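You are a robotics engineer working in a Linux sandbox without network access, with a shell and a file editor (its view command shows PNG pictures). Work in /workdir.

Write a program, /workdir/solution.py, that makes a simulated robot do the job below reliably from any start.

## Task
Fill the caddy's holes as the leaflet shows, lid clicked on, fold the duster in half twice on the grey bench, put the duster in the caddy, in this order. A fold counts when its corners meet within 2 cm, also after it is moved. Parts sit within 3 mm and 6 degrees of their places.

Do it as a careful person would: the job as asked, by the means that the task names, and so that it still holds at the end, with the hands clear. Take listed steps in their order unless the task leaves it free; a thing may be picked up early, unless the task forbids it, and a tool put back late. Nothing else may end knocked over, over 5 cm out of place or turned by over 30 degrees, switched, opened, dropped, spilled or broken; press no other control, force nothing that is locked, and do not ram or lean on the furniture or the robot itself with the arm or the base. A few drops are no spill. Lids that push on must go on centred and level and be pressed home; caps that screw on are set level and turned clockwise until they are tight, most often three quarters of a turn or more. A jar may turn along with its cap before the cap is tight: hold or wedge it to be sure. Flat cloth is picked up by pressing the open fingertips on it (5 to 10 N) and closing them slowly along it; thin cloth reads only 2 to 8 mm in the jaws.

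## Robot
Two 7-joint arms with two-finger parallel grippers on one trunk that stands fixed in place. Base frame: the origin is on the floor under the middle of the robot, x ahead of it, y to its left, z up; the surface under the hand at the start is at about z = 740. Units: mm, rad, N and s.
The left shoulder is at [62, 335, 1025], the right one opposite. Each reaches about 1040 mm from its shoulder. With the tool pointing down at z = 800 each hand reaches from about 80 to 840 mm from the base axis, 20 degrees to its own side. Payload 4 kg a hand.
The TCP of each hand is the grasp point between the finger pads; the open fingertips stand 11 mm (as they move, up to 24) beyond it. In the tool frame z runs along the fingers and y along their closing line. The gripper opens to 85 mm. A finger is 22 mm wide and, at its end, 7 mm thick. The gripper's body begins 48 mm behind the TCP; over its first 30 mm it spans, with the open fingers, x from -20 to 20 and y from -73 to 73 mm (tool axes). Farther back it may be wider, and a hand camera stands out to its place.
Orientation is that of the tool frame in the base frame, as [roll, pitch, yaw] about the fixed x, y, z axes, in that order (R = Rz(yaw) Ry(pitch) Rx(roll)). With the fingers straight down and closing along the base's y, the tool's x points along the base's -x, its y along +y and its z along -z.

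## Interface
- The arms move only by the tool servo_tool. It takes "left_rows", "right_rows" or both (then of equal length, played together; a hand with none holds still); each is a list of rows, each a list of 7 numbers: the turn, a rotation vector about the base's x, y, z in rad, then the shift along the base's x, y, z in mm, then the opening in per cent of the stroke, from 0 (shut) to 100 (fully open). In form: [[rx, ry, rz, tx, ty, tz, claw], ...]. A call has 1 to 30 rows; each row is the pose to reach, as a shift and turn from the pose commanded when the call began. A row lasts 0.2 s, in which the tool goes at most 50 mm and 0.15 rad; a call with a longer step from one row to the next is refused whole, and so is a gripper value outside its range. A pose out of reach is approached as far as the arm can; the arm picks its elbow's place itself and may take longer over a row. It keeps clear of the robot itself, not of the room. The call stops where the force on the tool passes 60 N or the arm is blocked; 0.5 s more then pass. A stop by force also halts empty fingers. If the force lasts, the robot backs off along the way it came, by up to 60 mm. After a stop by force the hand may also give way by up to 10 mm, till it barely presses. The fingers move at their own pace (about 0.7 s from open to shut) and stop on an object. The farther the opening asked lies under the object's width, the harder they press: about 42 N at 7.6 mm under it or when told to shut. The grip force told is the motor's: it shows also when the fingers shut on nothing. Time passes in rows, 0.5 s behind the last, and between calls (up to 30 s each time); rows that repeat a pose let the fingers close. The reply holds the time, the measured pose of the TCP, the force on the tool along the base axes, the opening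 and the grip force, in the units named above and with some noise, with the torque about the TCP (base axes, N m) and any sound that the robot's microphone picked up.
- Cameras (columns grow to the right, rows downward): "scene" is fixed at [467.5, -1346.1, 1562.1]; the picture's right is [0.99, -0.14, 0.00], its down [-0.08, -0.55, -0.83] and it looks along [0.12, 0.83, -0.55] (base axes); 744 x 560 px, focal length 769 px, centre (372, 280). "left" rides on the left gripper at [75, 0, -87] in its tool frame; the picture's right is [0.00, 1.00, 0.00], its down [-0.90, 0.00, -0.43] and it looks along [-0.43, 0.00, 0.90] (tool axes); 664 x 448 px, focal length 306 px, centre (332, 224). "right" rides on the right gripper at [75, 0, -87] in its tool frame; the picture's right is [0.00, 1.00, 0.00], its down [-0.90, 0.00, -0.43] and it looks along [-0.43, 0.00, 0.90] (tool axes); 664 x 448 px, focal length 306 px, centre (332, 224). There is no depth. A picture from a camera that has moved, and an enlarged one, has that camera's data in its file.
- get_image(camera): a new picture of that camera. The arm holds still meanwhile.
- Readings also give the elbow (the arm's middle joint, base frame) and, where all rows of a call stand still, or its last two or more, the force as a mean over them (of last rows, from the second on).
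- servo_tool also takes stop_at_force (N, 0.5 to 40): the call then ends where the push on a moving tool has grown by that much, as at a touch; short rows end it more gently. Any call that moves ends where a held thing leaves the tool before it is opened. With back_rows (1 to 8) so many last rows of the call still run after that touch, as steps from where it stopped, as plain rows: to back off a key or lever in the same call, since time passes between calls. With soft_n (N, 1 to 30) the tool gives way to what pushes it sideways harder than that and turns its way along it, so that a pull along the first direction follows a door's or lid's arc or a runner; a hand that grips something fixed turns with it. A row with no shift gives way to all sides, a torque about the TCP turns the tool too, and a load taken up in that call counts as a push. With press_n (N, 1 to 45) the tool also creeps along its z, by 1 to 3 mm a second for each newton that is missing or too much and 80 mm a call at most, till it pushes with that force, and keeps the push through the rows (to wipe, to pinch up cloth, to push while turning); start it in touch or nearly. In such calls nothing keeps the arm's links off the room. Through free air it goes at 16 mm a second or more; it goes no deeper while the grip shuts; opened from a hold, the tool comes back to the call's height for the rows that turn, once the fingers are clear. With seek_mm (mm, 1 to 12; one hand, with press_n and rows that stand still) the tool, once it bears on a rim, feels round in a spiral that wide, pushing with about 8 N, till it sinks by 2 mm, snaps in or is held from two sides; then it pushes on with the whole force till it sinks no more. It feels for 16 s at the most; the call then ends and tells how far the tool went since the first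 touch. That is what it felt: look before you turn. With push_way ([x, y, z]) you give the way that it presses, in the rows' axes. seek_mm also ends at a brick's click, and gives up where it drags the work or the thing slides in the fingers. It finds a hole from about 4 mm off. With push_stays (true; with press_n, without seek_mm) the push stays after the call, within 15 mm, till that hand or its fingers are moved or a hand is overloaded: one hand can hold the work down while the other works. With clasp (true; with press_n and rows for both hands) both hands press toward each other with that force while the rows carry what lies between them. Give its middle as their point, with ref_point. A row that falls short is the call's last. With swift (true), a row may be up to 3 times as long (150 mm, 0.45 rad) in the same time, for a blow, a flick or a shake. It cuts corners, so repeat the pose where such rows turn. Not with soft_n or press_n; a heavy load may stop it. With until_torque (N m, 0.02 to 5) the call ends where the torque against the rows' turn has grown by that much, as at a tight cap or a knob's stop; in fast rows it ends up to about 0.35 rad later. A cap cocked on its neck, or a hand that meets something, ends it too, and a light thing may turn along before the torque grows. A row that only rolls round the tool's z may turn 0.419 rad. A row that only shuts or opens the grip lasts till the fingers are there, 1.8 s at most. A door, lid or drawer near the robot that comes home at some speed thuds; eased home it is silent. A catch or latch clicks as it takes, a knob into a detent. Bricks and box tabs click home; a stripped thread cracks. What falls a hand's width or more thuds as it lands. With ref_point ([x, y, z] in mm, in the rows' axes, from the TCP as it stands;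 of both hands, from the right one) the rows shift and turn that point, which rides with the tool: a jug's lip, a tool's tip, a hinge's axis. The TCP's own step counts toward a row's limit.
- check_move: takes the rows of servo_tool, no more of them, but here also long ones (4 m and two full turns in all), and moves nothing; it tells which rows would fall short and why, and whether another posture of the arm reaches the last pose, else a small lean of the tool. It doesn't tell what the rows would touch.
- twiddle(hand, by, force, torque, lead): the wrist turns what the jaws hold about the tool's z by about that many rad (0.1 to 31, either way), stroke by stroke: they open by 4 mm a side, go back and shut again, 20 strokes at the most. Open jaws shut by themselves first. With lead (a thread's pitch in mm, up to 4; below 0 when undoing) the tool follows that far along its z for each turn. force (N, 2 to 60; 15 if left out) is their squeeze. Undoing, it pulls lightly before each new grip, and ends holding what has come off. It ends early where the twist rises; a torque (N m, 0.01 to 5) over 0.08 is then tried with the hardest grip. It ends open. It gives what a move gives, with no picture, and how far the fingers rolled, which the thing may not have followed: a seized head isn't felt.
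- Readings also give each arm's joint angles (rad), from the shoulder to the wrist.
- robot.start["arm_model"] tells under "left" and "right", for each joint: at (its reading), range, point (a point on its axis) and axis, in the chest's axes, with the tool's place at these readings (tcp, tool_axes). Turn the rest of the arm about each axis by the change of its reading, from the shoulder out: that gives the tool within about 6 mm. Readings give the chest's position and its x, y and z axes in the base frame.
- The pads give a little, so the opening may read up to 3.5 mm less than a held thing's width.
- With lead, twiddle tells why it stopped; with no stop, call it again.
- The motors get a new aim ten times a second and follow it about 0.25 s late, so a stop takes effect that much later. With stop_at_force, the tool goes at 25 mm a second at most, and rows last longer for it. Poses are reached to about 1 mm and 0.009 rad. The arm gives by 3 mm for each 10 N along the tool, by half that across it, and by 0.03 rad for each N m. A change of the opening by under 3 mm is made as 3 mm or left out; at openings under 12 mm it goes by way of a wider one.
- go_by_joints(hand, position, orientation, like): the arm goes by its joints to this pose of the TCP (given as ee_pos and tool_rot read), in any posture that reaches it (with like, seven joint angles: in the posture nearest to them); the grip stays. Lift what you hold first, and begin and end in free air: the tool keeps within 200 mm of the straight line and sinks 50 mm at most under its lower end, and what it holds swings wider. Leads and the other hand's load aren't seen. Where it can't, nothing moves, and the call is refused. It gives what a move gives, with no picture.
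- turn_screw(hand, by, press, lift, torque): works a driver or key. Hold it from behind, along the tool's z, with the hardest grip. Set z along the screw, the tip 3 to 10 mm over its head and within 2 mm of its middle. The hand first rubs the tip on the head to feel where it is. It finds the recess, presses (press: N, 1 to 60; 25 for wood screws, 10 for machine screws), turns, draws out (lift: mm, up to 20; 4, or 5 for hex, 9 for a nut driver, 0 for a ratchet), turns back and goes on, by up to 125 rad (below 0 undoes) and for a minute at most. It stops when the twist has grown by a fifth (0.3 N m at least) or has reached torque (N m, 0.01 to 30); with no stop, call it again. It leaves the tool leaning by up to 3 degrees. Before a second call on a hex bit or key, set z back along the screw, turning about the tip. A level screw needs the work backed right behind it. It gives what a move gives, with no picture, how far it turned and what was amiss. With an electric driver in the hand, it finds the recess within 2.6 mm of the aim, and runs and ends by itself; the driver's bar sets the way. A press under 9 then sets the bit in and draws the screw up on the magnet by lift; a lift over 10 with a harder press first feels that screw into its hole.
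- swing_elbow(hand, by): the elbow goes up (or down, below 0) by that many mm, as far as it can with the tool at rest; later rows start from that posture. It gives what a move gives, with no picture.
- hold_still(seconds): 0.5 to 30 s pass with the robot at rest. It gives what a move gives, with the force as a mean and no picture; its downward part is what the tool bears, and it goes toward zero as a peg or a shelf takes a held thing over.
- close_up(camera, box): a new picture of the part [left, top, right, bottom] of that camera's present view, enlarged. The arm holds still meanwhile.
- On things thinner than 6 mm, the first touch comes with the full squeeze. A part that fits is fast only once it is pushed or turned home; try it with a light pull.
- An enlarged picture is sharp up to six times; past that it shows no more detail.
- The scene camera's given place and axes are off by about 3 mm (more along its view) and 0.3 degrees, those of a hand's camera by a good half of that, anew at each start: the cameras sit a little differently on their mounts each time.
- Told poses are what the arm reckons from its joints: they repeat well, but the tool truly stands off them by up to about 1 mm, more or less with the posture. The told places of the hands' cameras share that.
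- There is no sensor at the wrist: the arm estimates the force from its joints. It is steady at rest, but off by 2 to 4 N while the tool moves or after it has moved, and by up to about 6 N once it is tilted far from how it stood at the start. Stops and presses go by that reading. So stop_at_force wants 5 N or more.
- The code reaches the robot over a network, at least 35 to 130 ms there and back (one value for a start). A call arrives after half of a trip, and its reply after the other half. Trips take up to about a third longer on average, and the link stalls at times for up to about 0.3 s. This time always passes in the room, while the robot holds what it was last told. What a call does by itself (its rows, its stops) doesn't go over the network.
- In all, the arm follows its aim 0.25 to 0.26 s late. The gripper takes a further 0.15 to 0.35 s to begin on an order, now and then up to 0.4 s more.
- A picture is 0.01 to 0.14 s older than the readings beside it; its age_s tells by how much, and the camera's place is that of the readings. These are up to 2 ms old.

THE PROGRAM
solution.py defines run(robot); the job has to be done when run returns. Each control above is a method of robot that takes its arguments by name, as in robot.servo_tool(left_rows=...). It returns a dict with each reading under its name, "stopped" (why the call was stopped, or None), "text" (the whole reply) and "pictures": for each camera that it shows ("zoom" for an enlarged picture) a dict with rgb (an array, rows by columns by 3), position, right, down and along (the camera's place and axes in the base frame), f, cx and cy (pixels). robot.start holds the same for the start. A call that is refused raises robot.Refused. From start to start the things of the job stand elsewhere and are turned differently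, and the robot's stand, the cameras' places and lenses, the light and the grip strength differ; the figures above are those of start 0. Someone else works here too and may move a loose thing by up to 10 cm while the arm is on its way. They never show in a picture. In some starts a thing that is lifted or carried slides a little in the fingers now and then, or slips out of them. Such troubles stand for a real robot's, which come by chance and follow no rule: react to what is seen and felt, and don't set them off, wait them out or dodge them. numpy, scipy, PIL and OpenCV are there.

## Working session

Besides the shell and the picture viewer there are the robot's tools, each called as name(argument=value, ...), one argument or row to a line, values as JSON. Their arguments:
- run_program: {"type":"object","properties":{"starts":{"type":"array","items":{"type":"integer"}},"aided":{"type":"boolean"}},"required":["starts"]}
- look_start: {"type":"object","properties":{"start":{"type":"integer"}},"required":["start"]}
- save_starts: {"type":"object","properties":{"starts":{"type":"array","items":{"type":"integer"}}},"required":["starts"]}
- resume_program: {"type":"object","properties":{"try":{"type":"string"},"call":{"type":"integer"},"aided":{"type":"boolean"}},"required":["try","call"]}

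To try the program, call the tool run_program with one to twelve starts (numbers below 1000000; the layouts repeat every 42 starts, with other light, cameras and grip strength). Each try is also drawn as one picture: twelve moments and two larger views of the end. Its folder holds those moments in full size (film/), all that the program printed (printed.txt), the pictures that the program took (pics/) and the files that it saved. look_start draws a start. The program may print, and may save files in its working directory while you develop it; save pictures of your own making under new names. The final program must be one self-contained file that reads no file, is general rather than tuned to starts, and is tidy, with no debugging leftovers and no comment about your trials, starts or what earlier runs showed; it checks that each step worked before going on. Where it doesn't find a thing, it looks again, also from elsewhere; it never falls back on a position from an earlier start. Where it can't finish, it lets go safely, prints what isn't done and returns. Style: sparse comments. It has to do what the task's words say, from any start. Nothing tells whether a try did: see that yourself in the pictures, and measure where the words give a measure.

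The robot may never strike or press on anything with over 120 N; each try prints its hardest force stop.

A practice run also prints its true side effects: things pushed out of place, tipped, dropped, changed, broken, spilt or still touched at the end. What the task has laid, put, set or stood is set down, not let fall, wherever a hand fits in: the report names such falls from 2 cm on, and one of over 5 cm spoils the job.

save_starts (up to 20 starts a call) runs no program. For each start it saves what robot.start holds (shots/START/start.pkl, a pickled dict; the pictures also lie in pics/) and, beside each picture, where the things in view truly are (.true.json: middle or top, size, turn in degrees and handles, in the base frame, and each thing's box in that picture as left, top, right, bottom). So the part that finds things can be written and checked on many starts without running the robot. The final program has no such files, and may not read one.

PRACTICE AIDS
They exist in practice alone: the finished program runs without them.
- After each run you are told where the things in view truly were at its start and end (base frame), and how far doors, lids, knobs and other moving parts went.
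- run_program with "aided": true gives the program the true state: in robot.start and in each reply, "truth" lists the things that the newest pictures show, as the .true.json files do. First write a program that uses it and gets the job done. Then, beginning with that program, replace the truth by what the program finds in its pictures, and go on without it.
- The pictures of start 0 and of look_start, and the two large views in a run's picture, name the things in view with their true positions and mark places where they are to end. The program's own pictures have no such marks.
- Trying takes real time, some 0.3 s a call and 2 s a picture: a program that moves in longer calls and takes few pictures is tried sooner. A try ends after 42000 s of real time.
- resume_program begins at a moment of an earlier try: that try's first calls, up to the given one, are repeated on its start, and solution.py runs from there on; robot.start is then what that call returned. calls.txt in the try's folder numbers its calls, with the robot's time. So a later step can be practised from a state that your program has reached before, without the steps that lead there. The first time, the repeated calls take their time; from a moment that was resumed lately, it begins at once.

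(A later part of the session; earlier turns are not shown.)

```bash
cd /workdir; ls; wc -l src/*.py dev/*.py; cat src/a_motion.py
```

```text
dev
pics
runs
shots
solution.py
src
start0
tmp
  289 src/a_motion.py
  374 src/b_vision.py
  369 src/c_world.py
  370 src/d_parts.py
   62 dev/aids.py
    8 dev/ed.py
   43 dev/env.py
    6 dev/load.py
   15 dev/mont.py
   24 dev/t_close.py
   21 dev/t_wide.py
 1581 total
import contextlib
import copy
import itertools
import math

import cv2
import numpy as np
from scipy import ndimage, optimize
from scipy.spatial.transform import Rotation

HANDS = ("left", "right")
OTHER = {"left": "right", "right": "left"}
SIDE = {"left": 1.0, "right": -1.0}
SHOULDER = {"left": np.array([60.0, 330.0, 1025.0]), "right": np.array([60.0, -330.0, 1025.0])}
UPPER_ARM, FOREARM, WRIST_TO_TCP = 421.0, 314.5, 309.5
WRIST_REACH = 712.0
STROKE = 85.0
CAMERA_AT = np.array([75.0, 0.0, -87.3])
CAMERA_AXES = np.array([[0.0, 1.0, 0.0], [-0.9022, 0.0, -0.4313], [-0.4313, 0.0, 0.9022]]).T
BENCH_Z = 740.0
UP = np.array([0.0, 0.0, 1.0])


class Failed(Exception):
    """A step that did not work."""


def unit(v):
    v = np.asarray(v, float)
    return v / max(norm(v), 1e-9)


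def norm(v):
    return math.hypot(*v)


def wrap(a, period=2 * math.pi):
    return (a + period / 2) % period - period / 2


def at(xy, z):
    return np.array([xy[0], xy[1], z], float)


def way(angle):
    return np.array([math.cos(angle), math.sin(angle)])


def bearing(v):
    return math.atan2(v[1], v[0])


def across(v):
    return np.array([-v[1], v[0]])


def turn(vector):
    return Rotation.from_rotvec(vector).as_matrix()


def tool_axes(heading, pitch=0.0):
    """Fingers down with the camera towards heading; pitch swings the fingertips that way."""
    c, s, cp, sp = math.cos(heading), math.sin(heading), math.cos(pitch), math.sin(pitch)
    return np.array([[c * cp, s, c * sp], [s * cp, -c, s * sp], [sp, 0.0, -cp]])


def leaning(heading, lean):
    """Like tool_axes, with the fingertips swung along the level vector lean by its length."""
    return turn([lean[1], -lean[0], 0.0]) @ tool_axes(heading)


def split_axes(axes):
    """The heading and the lean of a tool orientation."""
    z = axes[:, 2]
    lean = unit(z[:2]) * math.atan2(norm(z[:2]), -z[2])
    return math.atan2(axes[1, 0] + axes[0, 1], axes[0, 0] - axes[1, 1]), lean


def wrist_of(hand, pos, axes):
    return np.asarray(pos) - WRIST_TO_TCP * axes[:, 2] - SHOULDER[hand]


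def wrist_roll(hand, pos, axes):
    """How far the camera is turned from pointing away from the shoulder."""
    return wrap(split_axes(axes)[0] - bearing(wrist_of(hand, pos, axes)))


def hinge(index, angle):
    """The turn of one joint: even joints roll about the link, odd ones bend it."""
    c, s = math.cos(angle), math.sin(angle)
    return np.array([[c, 0, s], [0, 1, 0], [-s, 0, c]] if index % 2 else [[c, -s, 0], [s, c, 0], [0, 0, 1]])


def senses(hand):
    return np.array([-SIDE[hand], 1, SIDE[hand], 1, SIDE[hand], 1, SIDE[hand]])


def chain(hand, joints):
    """The places and axes of an arm's joints, and the pose of its tool."""
    frame, point, points, axes = np.eye(3), SHOULDER[hand], [], []
    for index, (sense, length) in enumerate(zip(senses(hand), (0, 0, UPPER_ARM, 0, FOREARM, 0, WRIST_TO_TCP))):
        points.append(point)
        axes.append(sense * frame[:, 2 - index % 2])
        frame = frame @ hinge(index, sense * joints[index])
        point = point + length * frame[:, 2]
    return np.array(points), np.array(axes), point, frame * [-1, -1, 1]


def rehearse(hand, joints, poses):
    """The postures that an arm takes on its way through these closely spaced poses."""
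    postures = []
    for pos, axes in poses:
        for _ in range(2):
            points, hinges, tcp, tool = chain(hand, joints)
            jacobian = np.r_[np.cross(hinges, tcp - points).T / 1000, hinges.T]
            error = np.r_[(pos - tcp) / 1000, np.cross(tool.T, axes.T).sum(0) / 2]
            joints = joints + jacobian.T @ np.linalg.solve(jacobian @ jacobian.T + 1e-4 * np.eye(6), error)
        postures.append(joints)
    return postures


def plain_posture(hand, pos, axes):
    """The joint angles for a pose with the elbow straight up."""
    wrist = wrist_of(hand, pos, axes)
    span, rise = norm(wrist), math.atan2(wrist[2], norm(wrist[:2]))
    lift, dip = (math.acos(max(-1, min(1, (a * a + span * span - b * b) / (2 * a * span))))
                 for a, b in ((UPPER_ARM, FOREARM), (FOREARM, UPPER_ARM)))
    rest = (hinge(0, bearing(wrist)) @ hinge(1, math.pi / 2 - rise + dip)).T @ axes * [-1, -1, 1]
    return senses(hand) * [bearing(wrist), math.pi / 2 - rise - lift, 0, lift + dip, bearing(rest[:, 2]),
                           math.acos(max(-1, min(1, rest[2, 2]))), math.atan2(rest[2, 1], -rest[2, 0])]


def joint_strain(joints):
    """Zero for an easy posture, one or more near the end of a joint's range or with a joint stretched straight."""
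    swing, shoulder, twist, elbow, spin, bend, roll = joints
    return max(0.0, 1 + max((0.51 - elbow) / 0.53, (elbow - 2.42) / 0.17, (0.2 - bend) / 0.25, (bend - 1.96) / 0.2,
                            (abs(roll) - 2.6) / 0.7, (max(abs(spin), abs(twist), abs(swing) + 0.6) - 2.5) / 0.8))


def strain(hand, pos, axes):
    wrist, joints = wrist_of(hand, pos, axes), plain_posture(hand, pos, axes)
    return max(joint_strain(joints), 1 + (norm(wrist) - WRIST_REACH) / 70, 1 + (170 - norm(wrist[:2])) / 60,
               1 + (0.06 - joints[1]) / 0.15)


def fingertip(width):
    """How far the fingertips stand beyond the TCP at this opening."""
    return math.sqrt(57.15 ** 2 - (width / 2 - 4.9) ** 2) - 32.4


def eased(count):
    t = np.arange(1, count + 1) / count
    return 0.5 * t + 0.25 * (1 - np.cos(math.pi * t))


class Rig:
    """The robot's arms and cameras, in absolute poses and millimetres of opening."""

    def __init__(self, robot):
        self.robot = robot
        self.state = dict(robot.start)
        self.claw = {hand: STROKE for hand in HANDS}
        self.mount = {hand: np.zeros(3) for hand in HANDS}
        self.cast = {}
        self.lens = {}
        self.sounds = ""

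    def call(self, name, **arguments):
        reply = getattr(self.robot, name)(**arguments)
        self.state.update(reply)
        self.sounds += str(reply.get("heard", ""))
        return reply

    def pos(self, hand):
        return np.array(self.state[hand + "_ee_pos"], float)

    def axes(self, hand):
        return Rotation.from_euler("xyz", self.state[hand + "_tool_rot"]).as_matrix()

    def width(self, hand):
        return self.state[hand + "_width"]

    def force(self, hand):
        return np.array(self.state[hand + "_ft_force"], float)

    def joints(self, hand):
        return np.array(self.state[hand + "_joint angles"], float)

    def roll(self, hand):
        _, _, twist, _, spin, bend, roll = self.joints(hand)
        rough = -SIDE[hand] * (roll + spin * max(math.cos(bend), 0))
        return rough + wrap(wrist_roll(hand, self.pos(hand), self.axes(hand)) - rough)

    def play(self, tracks, **options):
        """Runs lists of (position, axes, opening), one for each hand, at five a second."""
        count = len(next(iter(tracks.values())))
        origin = {hand: (self.pos(hand), self.axes(hand)) for hand in tracks}
        for first in range(0, count, 30):
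            rows = {}
            for hand, track in tracks.items():
                pos, axes = origin[hand]
                part = track[first:first + 30]
                rows[hand + "_rows"] = [
                    [*map(float, Rotation.from_matrix(r @ axes.T).as_rotvec()), *map(float, p - pos),
                     float(np.clip(100 * w / STROKE, 0, 100))] for p, r, w in part]
                origin[hand] = part[-1][:2]
                self.claw[hand] = part[-1][2]
            reply = self.call("servo_tool", **rows, **options)
            if reply["stopped"]:
                break
        return reply

    def leg(self, hand, start, goal, roll):
        """The straight way between two poses that keeps the wrist in range, and its length in rows."""
        heading, lean = split_axes(start[1])
        goal_heading, goal_lean = split_axes(goal[1])
        swing = wrap(bearing(wrist_of(hand, *goal)) - bearing(wrist_of(hand, *start)))
        rough = wrist_roll(hand, *goal) - roll + swing
        spin = wrap(goal_heading - heading)
        if abs(spin) > 0.15:
            spin = rough + wrap(spin - rough)

        def pose(t):
            return start[0] + t * (goal[0] - start[0]), leaning(heading + t * spin, lean + t * (goal_lean - lean))
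        return pose, norm(goal[0] - start[0]), abs(spin) + norm(goal_lean - lean)

    def legs(self, hand, goals):
        start, roll = (self.pos(hand), self.axes(hand)), self.roll(hand)
        for pos, axes in goals:
            goal = start[0] if pos is None else np.asarray(pos, float), start[1] if axes is None else axes
            yield self.leg(hand, start, goal, roll)
            start, roll = goal, wrist_roll(hand, *goal) if axes is not None else roll

    def poses_along(self, hand, goals):
        return [pose(t) for pose, length, angle in self.legs(hand, goals)
                for t in np.linspace(0, 1, 2 + int(length / 20 + angle / 0.2))]

    def follow(self, routes, claws=None, speed=185.0, **options):
        """Takes the hands together through their lists of (position, axes); None keeps what a hand has."""
        tracks = {hand: [] for hand in routes}
        claws = {**self.claw, **{hand: w for hand, w in (claws or {}).items() if w is not None}}
        for legs in zip(*(self.legs(hand, goals) for hand, goals in routes.items())):
            count = max(math.ceil(max(length / (0.2 * speed), angle / 0.112, 1)) for _, length, angle in legs)
            for hand, (pose, _, _) in zip(routes, legs):
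                tracks[hand] += [(*pose(t), claws[hand]) for t in eased(count)]
        return self.play(tracks, **options)

    def move(self, hand, pos=None, axes=None, claw=None, **options):
        return self.follow({hand: [(pos, axes)]}, {hand: claw}, **options)

    def shift(self, hand, by, **options):
        return self.move(hand, self.pos(hand) + by, **options)

    def jaws(self, openings, rows=1, **options):
        """Takes the jaws of each hand to an opening, evenly over so many rows."""
        tracks = {hand: [(self.pos(hand), self.axes(hand), w)
                         for w in np.linspace(self.claw[hand], goal, rows + 1)[1:]]
                  for hand, goal in openings.items()}
        return self.play({hand: track + track[-1:] * 2 for hand, track in tracks.items()}, **options)

    def look(self, camera, box=None):
        if box is None:
            picture = self.call("get_image", camera=camera)["pictures"][camera]
        else:
            picture = self.call("close_up", camera=camera, box=[int(b) for b in box])["pictures"]["zoom"]
        return self.view_of(camera, picture)

    def peer(self, hand, point, radius):
        """An enlarged picture from a hand of what lies round a point."""
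        local = CAMERA_AXES.T @ (self.axes(hand).T @ (point - self.pos(hand)) - CAMERA_AT)
        lens = self.lens[hand]
        half = np.minimum(lens.size / lens.size[1] * max(radius * lens.f / local[2], 40), lens.size / 2)
        middle = np.clip(lens.f * local[:2] / local[2] + lens.centre, half, lens.size - half)
        return self.look(hand, [*(middle - half), *(middle + half)])

    def unwind(self, hand, pos, axes):
        """Goes to a pose by the joints, into the plain posture with the elbow up."""
        self.call("go_by_joints", hand=hand, position=[float(p) for p in pos], like=plain_posture(hand, pos, axes).tolist(),
                  orientation=[float(a) for a in Rotation.from_matrix(axes).as_euler("xyz")])

    def is_at(self, hand, pos, axes, within=6.0):
        return norm(self.pos(hand) - pos) < within and Rotation.from_matrix(self.axes(hand) @ axes.T).magnitude() < 0.05

    def view_of(self, camera, picture):
        view = View(picture, self.cast.get(camera))
        if camera in HANDS:
            view.ride(self.pos(camera), self.axes(camera), self.width(camera), self.mount[camera])
            self.lens.setdefault(camera, view)
        return view
```

```bash
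cd /workdir; cat src/b_vision.py
```

```text
class View:
    """A picture with its camera. Its tones are log red/green, blue/green and brightness against the bench."""

    def __init__(self, picture, cast=None):
        self.rgb = np.ascontiguousarray(picture["rgb"], np.uint8)
        self.origin = np.array(picture["position"], float)
        self.frame = np.array([picture["right"], picture["down"], picture["along"]], float).T
        self.f = float(picture["f"])
        self.centre = np.array([picture["cx"], picture["cy"]], float) - 0.5
        self.size = np.array(self.rgb.shape[1::-1])
        self.open = np.ones(self.rgb.shape[:2], np.float32)
        self.log = np.log(self.rgb.astype(np.float32) + 8)
        self.tensors = {}
        self.balance(cast)

    def balance(self, cast, bench=None):
        red, green, blue = cv2.split(cv2.GaussianBlur(self.log, (0, 0), 0.8))
        tones = np.dstack([red - green, blue - green, green])
        low, high = bench or ((400, -600), (800, 500))
        pixels = np.dstack(np.meshgrid(np.arange(0, self.size[0], 6), np.arange(0, self.size[1], 6)))
        ground = self.on_level(pixels, BENCH_Z)[..., :2]
        some = tones[::6, ::6]
        grey = np.all(np.abs(some[..., :2] - (0 if cast is None else cast)) < (0.14 if cast is None else 0.06), -1)
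        grey &= some[..., 2] > 4.2
        chosen = grey & np.all((ground > low) & (ground < high), -1)
        if chosen.sum() < 100:
            chosen = grey if grey.sum() >= 100 else np.ones_like(grey)
        usual = np.median(some[chosen], 0)
        self.cast = usual[:2] if cast is None else cast
        self.tones = tones - np.float32([*self.cast, usual[2]])

    def ride(self, pos, axes, width, offset):
        """Corrects the place of a hand's camera and blanks out its own fingers."""
        self.origin = self.origin + axes @ offset
        half, tip = width / 2, fingertip(width)
        boxes = [((-12, 12), (half - 1, half + 10), (tip - 40, tip + 1)),
                 ((-12, 12), (half, half + 16), (tip - 45, tip - 6)),
                 ((-19, 19), (half + 2, half + 36), (tip - 62, tip - 37)),
                 ((-20, 20), (0, 75), (-70, -47))]
        for box, side in itertools.product(boxes, (1, -1)):
            self.blank(pos + (lattice(*box) * [1, side, 1]) @ axes.T)

    def blank(self, points):
        """Leaves out the part of the picture that a convex thing with these points covers."""
        pixels = np.clip(self.project(points), -5000, 5000).astype(np.int32)
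        self.open = cv2.fillConvexPoly(self.open.copy(), cv2.convexHull(pixels), 0.0)

    def without(self, things, heap=()):
        """This view with these things left out, and the yellow that reaches these places on the bench."""
        view = copy.copy(self)
        if len(heap):
            labels = cv2.connectedComponents(cv2.dilate(self.yellow().astype(np.uint8), np.ones((3, 3))))[1]
            pixels = self.project(np.c_[heap, np.full(len(heap), BENCH_Z + 14)])
            columns, rows = pixels[np.all((pixels > 0) & (pixels < self.size - 1), 1)].astype(int).T
            view.open = self.open * ~(np.isin(labels, labels[rows, columns]) & (labels > 0))
        for points in things:
            if np.all((points - self.origin) @ self.frame[:, 2] > 5):
                view.blank(points)
        return view

    def yellow(self):
        """Where the picture shows the duster."""
        red, blue, light = cv2.split(self.tones)
        sure = (blue < -0.6) & (red < 0.4) & (light > -0.9) & (self.open > 0)
        likely = (blue < -0.33 - 0.3 * np.maximum(red - 0.1, 0)) & (red < 0.42)
        count, labels = cv2.connectedComponents(likely.astype(np.uint8), connectivity=4)
        votes = np.bincount(labels[sure], minlength=count)
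        return likely & (votes > max(30, 0.03 * votes.max()))[labels]

    def project(self, points):
        local = (np.asarray(points) - self.origin) @ self.frame
        return self.f * local[..., :2] / np.maximum(local[..., 2:], 1e-3) + self.centre

    def rays(self, pixels):
        flat = (np.asarray(pixels, float) - self.centre) / self.f
        return np.concatenate([flat, np.ones_like(flat[..., :1])], -1) @ self.frame.T

    def on_level(self, pixels, z):
        rays = self.rays(pixels)
        return self.origin + rays * (z - self.origin[2]) / np.minimum(rays[..., 2:], -1e-3)

    def scale(self, point):
        """Pixels to a millimetre at this point."""
        return self.f / max((np.asarray(point) - self.origin) @ self.frame[:, 2], 30.0)

    def shows(self, points):
        return sample(self.open, self.project(points)) > 0.9

    def tensor(self, blur):
        step = max(0, round(2 * math.log2(max(blur, 0.1) / 0.8)))
        if step not in self.tensors:
            blur = 0.8 * 2 ** (step / 2)
            fine = max(0.7, blur / 2)
            smooth = cv2.GaussianBlur(self.log, (0, 0), fine)
            gx, gy = (cv2.Sobel(smooth, cv2.CV_32F, i, 1 - i, scale=0.125) for i in (1, 0))
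            products = np.dstack([(a * b).mean(2) for a, b in ((gx, gx), (gx, gy), (gy, gy))])
            self.tensors[step] = cv2.GaussianBlur(products, (0, 0), blur) * 9 * math.hypot(fine, 0.8) * blur
        return self.tensors[step]


def sample(image, pixels):
    flat = np.clip(np.reshape(pixels, (-1, 2)), -9, 9999).astype(np.float32)
    padded = np.resize(flat, (-(-len(flat) // 500), 500, 2))
    values = cv2.remap(image, padded, None, cv2.INTER_LINEAR).reshape(-1, *image.shape[2:])
    return values[:len(flat)].reshape(np.shape(pixels)[:-1] + image.shape[2:])


TONES = {
    "red": ((0.55, -0.35, -1.5), (1.0, 0.05, 0.0)),
    "white": ((-0.04, -0.07, 0.3), (0.05, 0.04, 1.5)),
    "pale": ((-0.03, -0.14, 0.0), (0.06, 0.03, 1.5)),
    "cream": ((-0.02, -0.25, 0.25), (0.1, -0.04, 1.5)),
    "blue": ((-1.2, 0.15, -1.5), (-0.1, 0.9, 0.1)),
    "bristle": ((0.05, -0.24, -1.4), (0.16, -0.07, 0.0)),
    "brass": ((0.1, -0.9, -1.2), (0.3, -0.4, 0.4)),
    "handle": ((0.19, -0.4, -1.5), (0.5, -0.1, -0.1)),
    "steel": ((-0.03, -0.13, -0.4), (0.06, 0.04, 1.5)),
    "tray": ((0.08, -0.33, -0.3), (0.19, -0.19, 0.7)),
    "block": ((0.14, -0.26, -0.7), (0.42, -0.03, 0.1)),
    "bench": ((-0.04, -0.03, -0.5), (0.02, 0.08, 0.25)),
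}


def likeness(tones, low, high):
    outside = np.maximum(np.maximum(low - tones, tones - high), 0) / np.float32([0.04, 0.04, 0.15])
    return np.exp(-0.5 * (outside ** 2).sum(-1))


class Shape:
    """The edges and coloured spots of a thing, in a frame at the middle of its foot."""

    def __init__(self, profile=()):
        self.profile = np.array(profile, float)
        self.edges = np.zeros((0, 4, 3))
        self.spots = np.zeros((0, 4, 3))

    def edge(self, points, tangents, face, other_face):
        rows = np.stack(np.broadcast_arrays(points, tangents, face, other_face), 1)
        self.edges = np.concatenate([self.edges, rows])
        return self

    def line(self, a, b, count, face=UP, other_face=UP):
        a, b = np.array(a, float), np.array(b, float)
        return self.edge(a + np.outer((np.arange(count) + 0.5) / count, b - a), unit(b - a), face, other_face)

    def frame(self, middle, half, z, count):
        corners = [at(np.add(middle, np.multiply(half, s)), z) for s in ((1, 1), (-1, 1), (-1, -1), (1, -1))]
        for k in range(4):
            self.line(corners[k - 1], corners[k], count)
        return self

    def ring(self, radius, z, count, end=0, middle=(0, 0)):
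        """A circle on the side of a round thing, or at its upper (1) or lower (-1) end."""
        out = np.array([at(way(a), 0) for a in (np.arange(count) + 0.5) * 2 * math.pi / count])
        return self.edge(at(middle, z) + radius * out, np.cross(UP, out), out, end * UP if end else out)

    def spot(self, tone, points, facing=UP):
        rows = np.stack(np.broadcast_arrays(np.atleast_2d(points), unit(facing), *TONES[tone]), 1)
        self.spots = np.concatenate([self.spots, rows])
        return self

    def facing(self, view, origins, axes):
        """The camera's place in the thing's frame; a round thing is spun to face it."""
        eye = np.einsum("nij,ni->nj", axes, view.origin - origins)
        if not len(self.profile):
            return eye, axes
        spun = axes @ turn(np.outer(np.arctan2(eye[:, 1], eye[:, 0]), UP))
        return np.stack([np.hypot(eye[:, 0], eye[:, 1]), 0 * eye[:, 0], eye[:, 2]], 1), spun

    def covered(self, points, eye):
        """Whether the top of a round thing hides these points."""
        if not len(self.profile):
            return np.zeros(points.shape[:2], bool)
        radius, top = self.profile[-1]
        sight = eye[:, None] - points
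        share = (top - points[..., 2]) / np.maximum(sight[..., 2], 1e-3)
        crossing = points[..., :2] + share[..., None] * sight[..., :2]
        return (points[..., 2] < top - 12) & ((crossing ** 2).sum(-1) < (radius - 0.3) ** 2)

    def outline(self, view, origins, axes, every=1):
        eye, axes = self.facing(view, origins, axes)
        points, tangents, face, other_face = self.edges[::every].transpose(1, 0, 2)
        seen = np.maximum(eye @ face.T - (points * face).sum(1), eye @ other_face.T - (points * other_face).sum(1)) > 0
        points, tangents = (np.broadcast_to(a, (len(eye),) + a.shape) for a in (points, tangents))
        if len(self.profile) and self.profile[-1, 1] > 20:
            z = np.repeat(np.arange(4, self.profile[-1, 1] - 2, 6 * every), 2)
            radius = np.interp(z, self.profile[:, 1], self.profile[:, 0])
            angle = np.arccos(np.minimum(radius / np.maximum(eye[:, :1], 1e-3), 1)) * np.resize([1, -1], len(z))
            sides = np.stack(np.broadcast_arrays(radius * np.cos(angle), radius * np.sin(angle), z), -1)
            points = np.concatenate([points, sides], 1)
            tangents = np.concatenate([tangents, np.broadcast_to(UP, sides.shape)], 1)
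            seen = np.concatenate([seen, eye[:, :1] > radius + 0.1 * np.abs(eye[:, 2:])], 1)
        back = axes.transpose(0, 2, 1)
        return origins[:, None] + points @ back, tangents @ back, seen & ~self.covered(points, eye)

    def edge_votes(self, view, origins, axes, blur, every=1):
        points, tangents, seen = self.outline(view, origins, axes, every)
        pixels = view.project(points)
        dx, dy = np.moveaxis(view.project(points + tangents) - pixels, -1, 0)
        xx, xy, yy = np.moveaxis(sample(view.tensor(blur * view.scale(origins.mean(0))), pixels), -1, 0)
        crosswise = np.maximum(xx * dy * dy - 2 * xy * dx * dy + yy * dx * dx, 0) / (dx * dx + dy * dy + 1e-9)
        strength = np.maximum(np.sqrt(crosswise) - np.sqrt(np.maximum(xx + yy - crosswise, 0)), 0)
        weight = seen * sample(view.open, pixels)
        return (weight * strength / (strength + 0.15)).mean(1), weight.mean(1)

    def tone_votes(self, view, origins, axes):
        eye, axes = self.facing(view, origins, axes)
        points, facing, low, high = self.spots.transpose(1, 0, 2)
        seen = eye @ facing.T - (points * facing).sum(1) > 0.2 * np.linalg.norm(eye, axis=1, keepdims=True)
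        points = np.broadcast_to(points, (len(eye),) + points.shape)
        pixels = view.project(origins[:, None] + points @ axes.transpose(0, 2, 1))
        weight = (seen & ~self.covered(points, eye)) * sample(view.open, pixels)
        return (weight * likeness(sample(view.tones, pixels), low, high)).mean(1), weight.mean(1)

    def tone_score(self, views, origins, axes):
        votes, weight = np.sum([self.tone_votes(view, origins, axes) for view in views], 0)
        return votes / np.maximum(weight, 0.25)

    def edge_score(self, views, origins, axes, blur, every=1):
        votes, weight = np.sum([self.edge_votes(view, origins, axes, blur, every) for view in views], 0)
        return votes / np.maximum(weight, 0.2)

    def score(self, views, origins, axes, blur, every=1):
        return self.edge_score(views, origins, axes, blur, every) * (0.2 + 0.8 * self.tone_score(views, origins, axes))


def standing(z=BENCH_Z, rest=np.eye(3), pivot=(0, 0, 0)):
    """Makes rows of x, y and yaw into poses of a thing with its pivot at height z, a number or a function of rows."""
    def poses(rows):
        axes = turn(np.outer(rows[:, 2], UP)) @ rest
        heights = z(rows) if callable(z) else np.full(len(rows), z)
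        return np.c_[rows[:, :2], heights] - axes @ np.asarray(pivot, float), axes
    return poses


def lattice(*ranges):
    return np.stack(np.meshgrid(*ranges, indexing="ij"), -1).reshape(-1, len(ranges)).astype(float)


def refine(shape, views, poses, row, units, coarse, fine=0.5):
    """Climbs to the best pose near row, in steps and with a blur that shrink from coarse to fine."""
    near = [0, -0.5, 0.5, -1, 1, -1.7, 1.7][:{1: 7, 2: 7, 3: 5}.get(np.count_nonzero(units), 3)]
    moves = lattice(*[np.array(near) * u if u else [0] for u in units])
    row, step = np.array(row, float), float(coarse)
    for _ in range(60):
        judge = shape.score if step > 2.5 else shape.edge_score
        index = int(np.argmax(judge(views, *poses(row + 1.5 * step * moves), max(step, fine))))
        row = row + 1.5 * step * moves[index]
        if index == 0:
            step /= 2
            if step < fine / 10:
                break
    return row, float(shape.score(views, *poses(row[None]), fine)[0])


def search(shape, views, poses, rows, units, coarse, fine=0.5, tries=3):
    """The best pose among and between these rows, and its score."""
    def in_chunks(function, some):
        return np.concatenate([function(*poses(c)) for c in np.array_split(some, len(some) // 4000 + 1)])

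    tones = in_chunks(lambda *pose: shape.tone_score(views, *pose), rows)
    rows = rows[tones >= 0.7 * tones.max() - 0.05] if tones.max() > 0.15 else rows[:1]
    if len(rows) > 1500:
        rows = rows[np.argsort(-in_chunks(lambda *pose: shape.score(views, *pose, coarse, 4), rows))[:1500]]
    scores = in_chunks(lambda *pose: shape.score(views, *pose, coarse), rows)
    found = []
    while len(rows) and len(found) < tries:
        row = rows[np.argmax(scores)]
        found.append(refine(shape, views, poses, row, units, coarse, fine))
        apart = np.linalg.norm(rows[:, :2] - row[:2], axis=1) > 4 * coarse
        rows, scores = rows[apart], scores[apart]
    return max(found, key=lambda pair: pair[1])


PAD_BIAS = np.array([-0.1, 0.0, -0.2])
FRONT = (1, 0, 0)
BENCH_HALF = np.array([360.0, 620.0])
BLOCK_TOP, CADDY_FLOOR, TRAY_TOP = BENCH_Z + 22, BENCH_Z + 6, BENCH_Z + 34
TRAY_MIDDLE = np.array([0.0, 42.0])
HOLES = {"can": np.array([-74.0, -113.0]), "stick": np.array([-8.0, -113.0]),
         "bar": np.array([43.0, -113.0]), "brush": np.array([90.0, -113.0])}


def bar_shape():
    shape = Shape().spot("red", [(x, y, 62) for x in (-7, 7) for y in (-7, 7)])
    for k in range(4):
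        out, side = at(way(k * math.pi / 2), 0), at(way((k + 1) * math.pi / 2), 0)
        shape.line(11.7 * out - 10 * side + 61.7 * UP, 11.7 * out + 10 * side + 61.7 * UP, 5, out, UP)
        shape.line(11.7 * out - 10 * side + 0.3 * UP, 11.7 * out + 10 * side + 0.3 * UP, 4, out, -UP)
        shape.line(11.7 * (out + side), 11.7 * (out + side) + 62 * UP, 7, out, side)
        shape.spot("red", [12 * out + z * UP for z in (8, 30, 52)], out)
    return shape


def block_shape(holes=tuple(HOLES)):
    shape = Shape().spot("block", [(x, y, 22) for x in (-106, -36, 18, 68, 106) for y in (-145, -95)])
    shape.line((-113, -155, 22), (113, -155, 22), 16)
    for x in (-113, 113):
        shape.line((x, -155, 22), (x, -78, 22), 7)
    for name, radius, count in (("can", 27, 28), ("stick", 14, 20), ("brush", 9, 20)):
        if name in holes:
            shape.ring(radius, 22, count, 1, HOLES[name])
    return shape.frame(HOLES["bar"], (13, 13), 22, 6) if "bar" in holes else shape


def caddy_shape():
    shape = block_shape().frame(TRAY_MIDDLE, (113, 113), 34, 12).frame(TRAY_MIDDLE, (105, 105), 34, 8)
    return shape.spot("tray", [(x, 42 + y, 6) for x in (-75, 0, 75) for y in (-75, 0, 75)])


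def leaflet_point(x, rise):
    return np.array([x, -96 + 153 * rise, 5 + 259 * rise])


def leaflet_shape():
    shape, face = Shape(), unit([0, -259, 153])
    corners = [leaflet_point(*c) for c in ((-210, 0), (210, 0), (210, 1), (-210, 1))]
    for k in range(4):
        shape.line(corners[k - 1], corners[k], 14, face, face)
    return shape.spot("white", [leaflet_point(x, r) for x in (-195, -100, 0, 100, 195) for r in (0.05, 0.45, 0.93)], face)


def bench_shape():
    x, y = BENCH_HALF
    shape = Shape().line((-x, -y, 0), (-x, y, 0), 50).line((-x, y, 0), (x / 2, y, 0), 25)
    shape.line((-x, -y, 0), (x / 2, -y, 0), 25)
    return shape.spot("bench", [(u, v, 0) for u in (15 - x, 120 - x, 0) for v in np.linspace(15 - y, y - 15, 7)])


SHAPES = {
    "can": Shape([(26, 0), (26, 33), (25.2, 34), (25.2, 42)]).ring(25, 42, 40, 1).ring(26, 0.5, 16, -1)
    .spot("cream", [(-8, 0, 38), (10, 0, 38), (0, 14, 38), (0, -14, 38)])
    .spot("blue", [(26, 0, 15), (26, 0, 28), (22.5, 13, 22), (22.5, -13, 22), (26, 0, 5)], FRONT)
    .spot("steel", [(25, 0, 38)], FRONT),
    "lid": Shape([(27, 0), (26.5, 11)]).ring(26, 10.3, 40, 1).ring(27, 1, 40, -1)
    .spot("steel", [(0, 0, 11), (18, 0, 11), (-18, 0, 11), (0, 18, 11), (0, -18, 11)]),
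    "stick": Shape([(13, 0), (13, 56)]).ring(12.6, 55.5, 28, 1).ring(12.8, 0.5, 16, -1)
    .spot("white", [(6, 0, 56), (-6, 6, 56), (-6, -6, 56)]).spot("pale", [(13, 0, z) for z in (18, 32, 46)], FRONT),
    "bar": bar_shape(),
    "brush": Shape([(8, 0), (8, 18), (10, 32), (10, 46), (8, 51), (8, 58), (12.2, 80)]).ring(12.1, 80, 28, 1)
    .ring(7.3, 0.6, 14, -1).ring(8.3, 50, 12).spot("bristle", [(5, 0, 80), (-4, 4, 80), (-4, -4, 80)])
    .spot("handle", [(9, 0, 26), (10, 0, 40)], FRONT).spot("brass", [(8, y, 54) for y in (-3, 0, 3)], FRONT)
    .spot("bristle", [(9.5, 0, 66), (11, 0, 74)], FRONT),
}
PARTS = tuple(SHAPES)


def pad_shape(width):
    """The outline of the finger pads in the tool frame, as the hand's own camera sees it."""
    shape, tip = Shape(), fingertip(width)
    for y in (width / 2, -width / 2):
        out = math.copysign(1, y)
        shape.line((10, y + 1.5 * out, tip - 2.7), (10, y + 6 * out, tip - 2.7), 12, FRONT, FRONT)
        shape.line((11, y + 6.3 * out, tip - 14), (11, y + 6.3 * out, tip - 6), 8, FRONT, FRONT)
        shape.line((-11, y, tip - 30), (-11, y, tip - 7), 12, FRONT, FRONT)
        shape.line((-5, y, tip), (5, y, tip), 12, FRONT, FRONT)
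    return shape


def mount_offset(views, width):
    """Where a hand's camera truly sits against its told place, from the sight of its fingers."""
    shape, shift = pad_shape(width), np.zeros(3)
    views = [copy.copy(view) for view in views]
    for view in views:
        view.open = np.ones_like(view.open)
    for step, reach in ((1.0, 6), (0.3, 4), (0.08, 4)):
        shifts = shift + step * lattice(*[np.arange(-reach, reach + 1)] * 3)
        votes = 0
        for view in views:
            axes = view.frame @ CAMERA_AXES.T
            origins = view.origin - (CAMERA_AT + shifts) @ axes.T
            votes += shape.edge_votes(view, origins, np.broadcast_to(axes, (len(shifts), 3, 3)), max(0.6 * step, 0.25))[0]
        shift = shifts[np.argmax(votes)]
    return shift - PAD_BIAS
```

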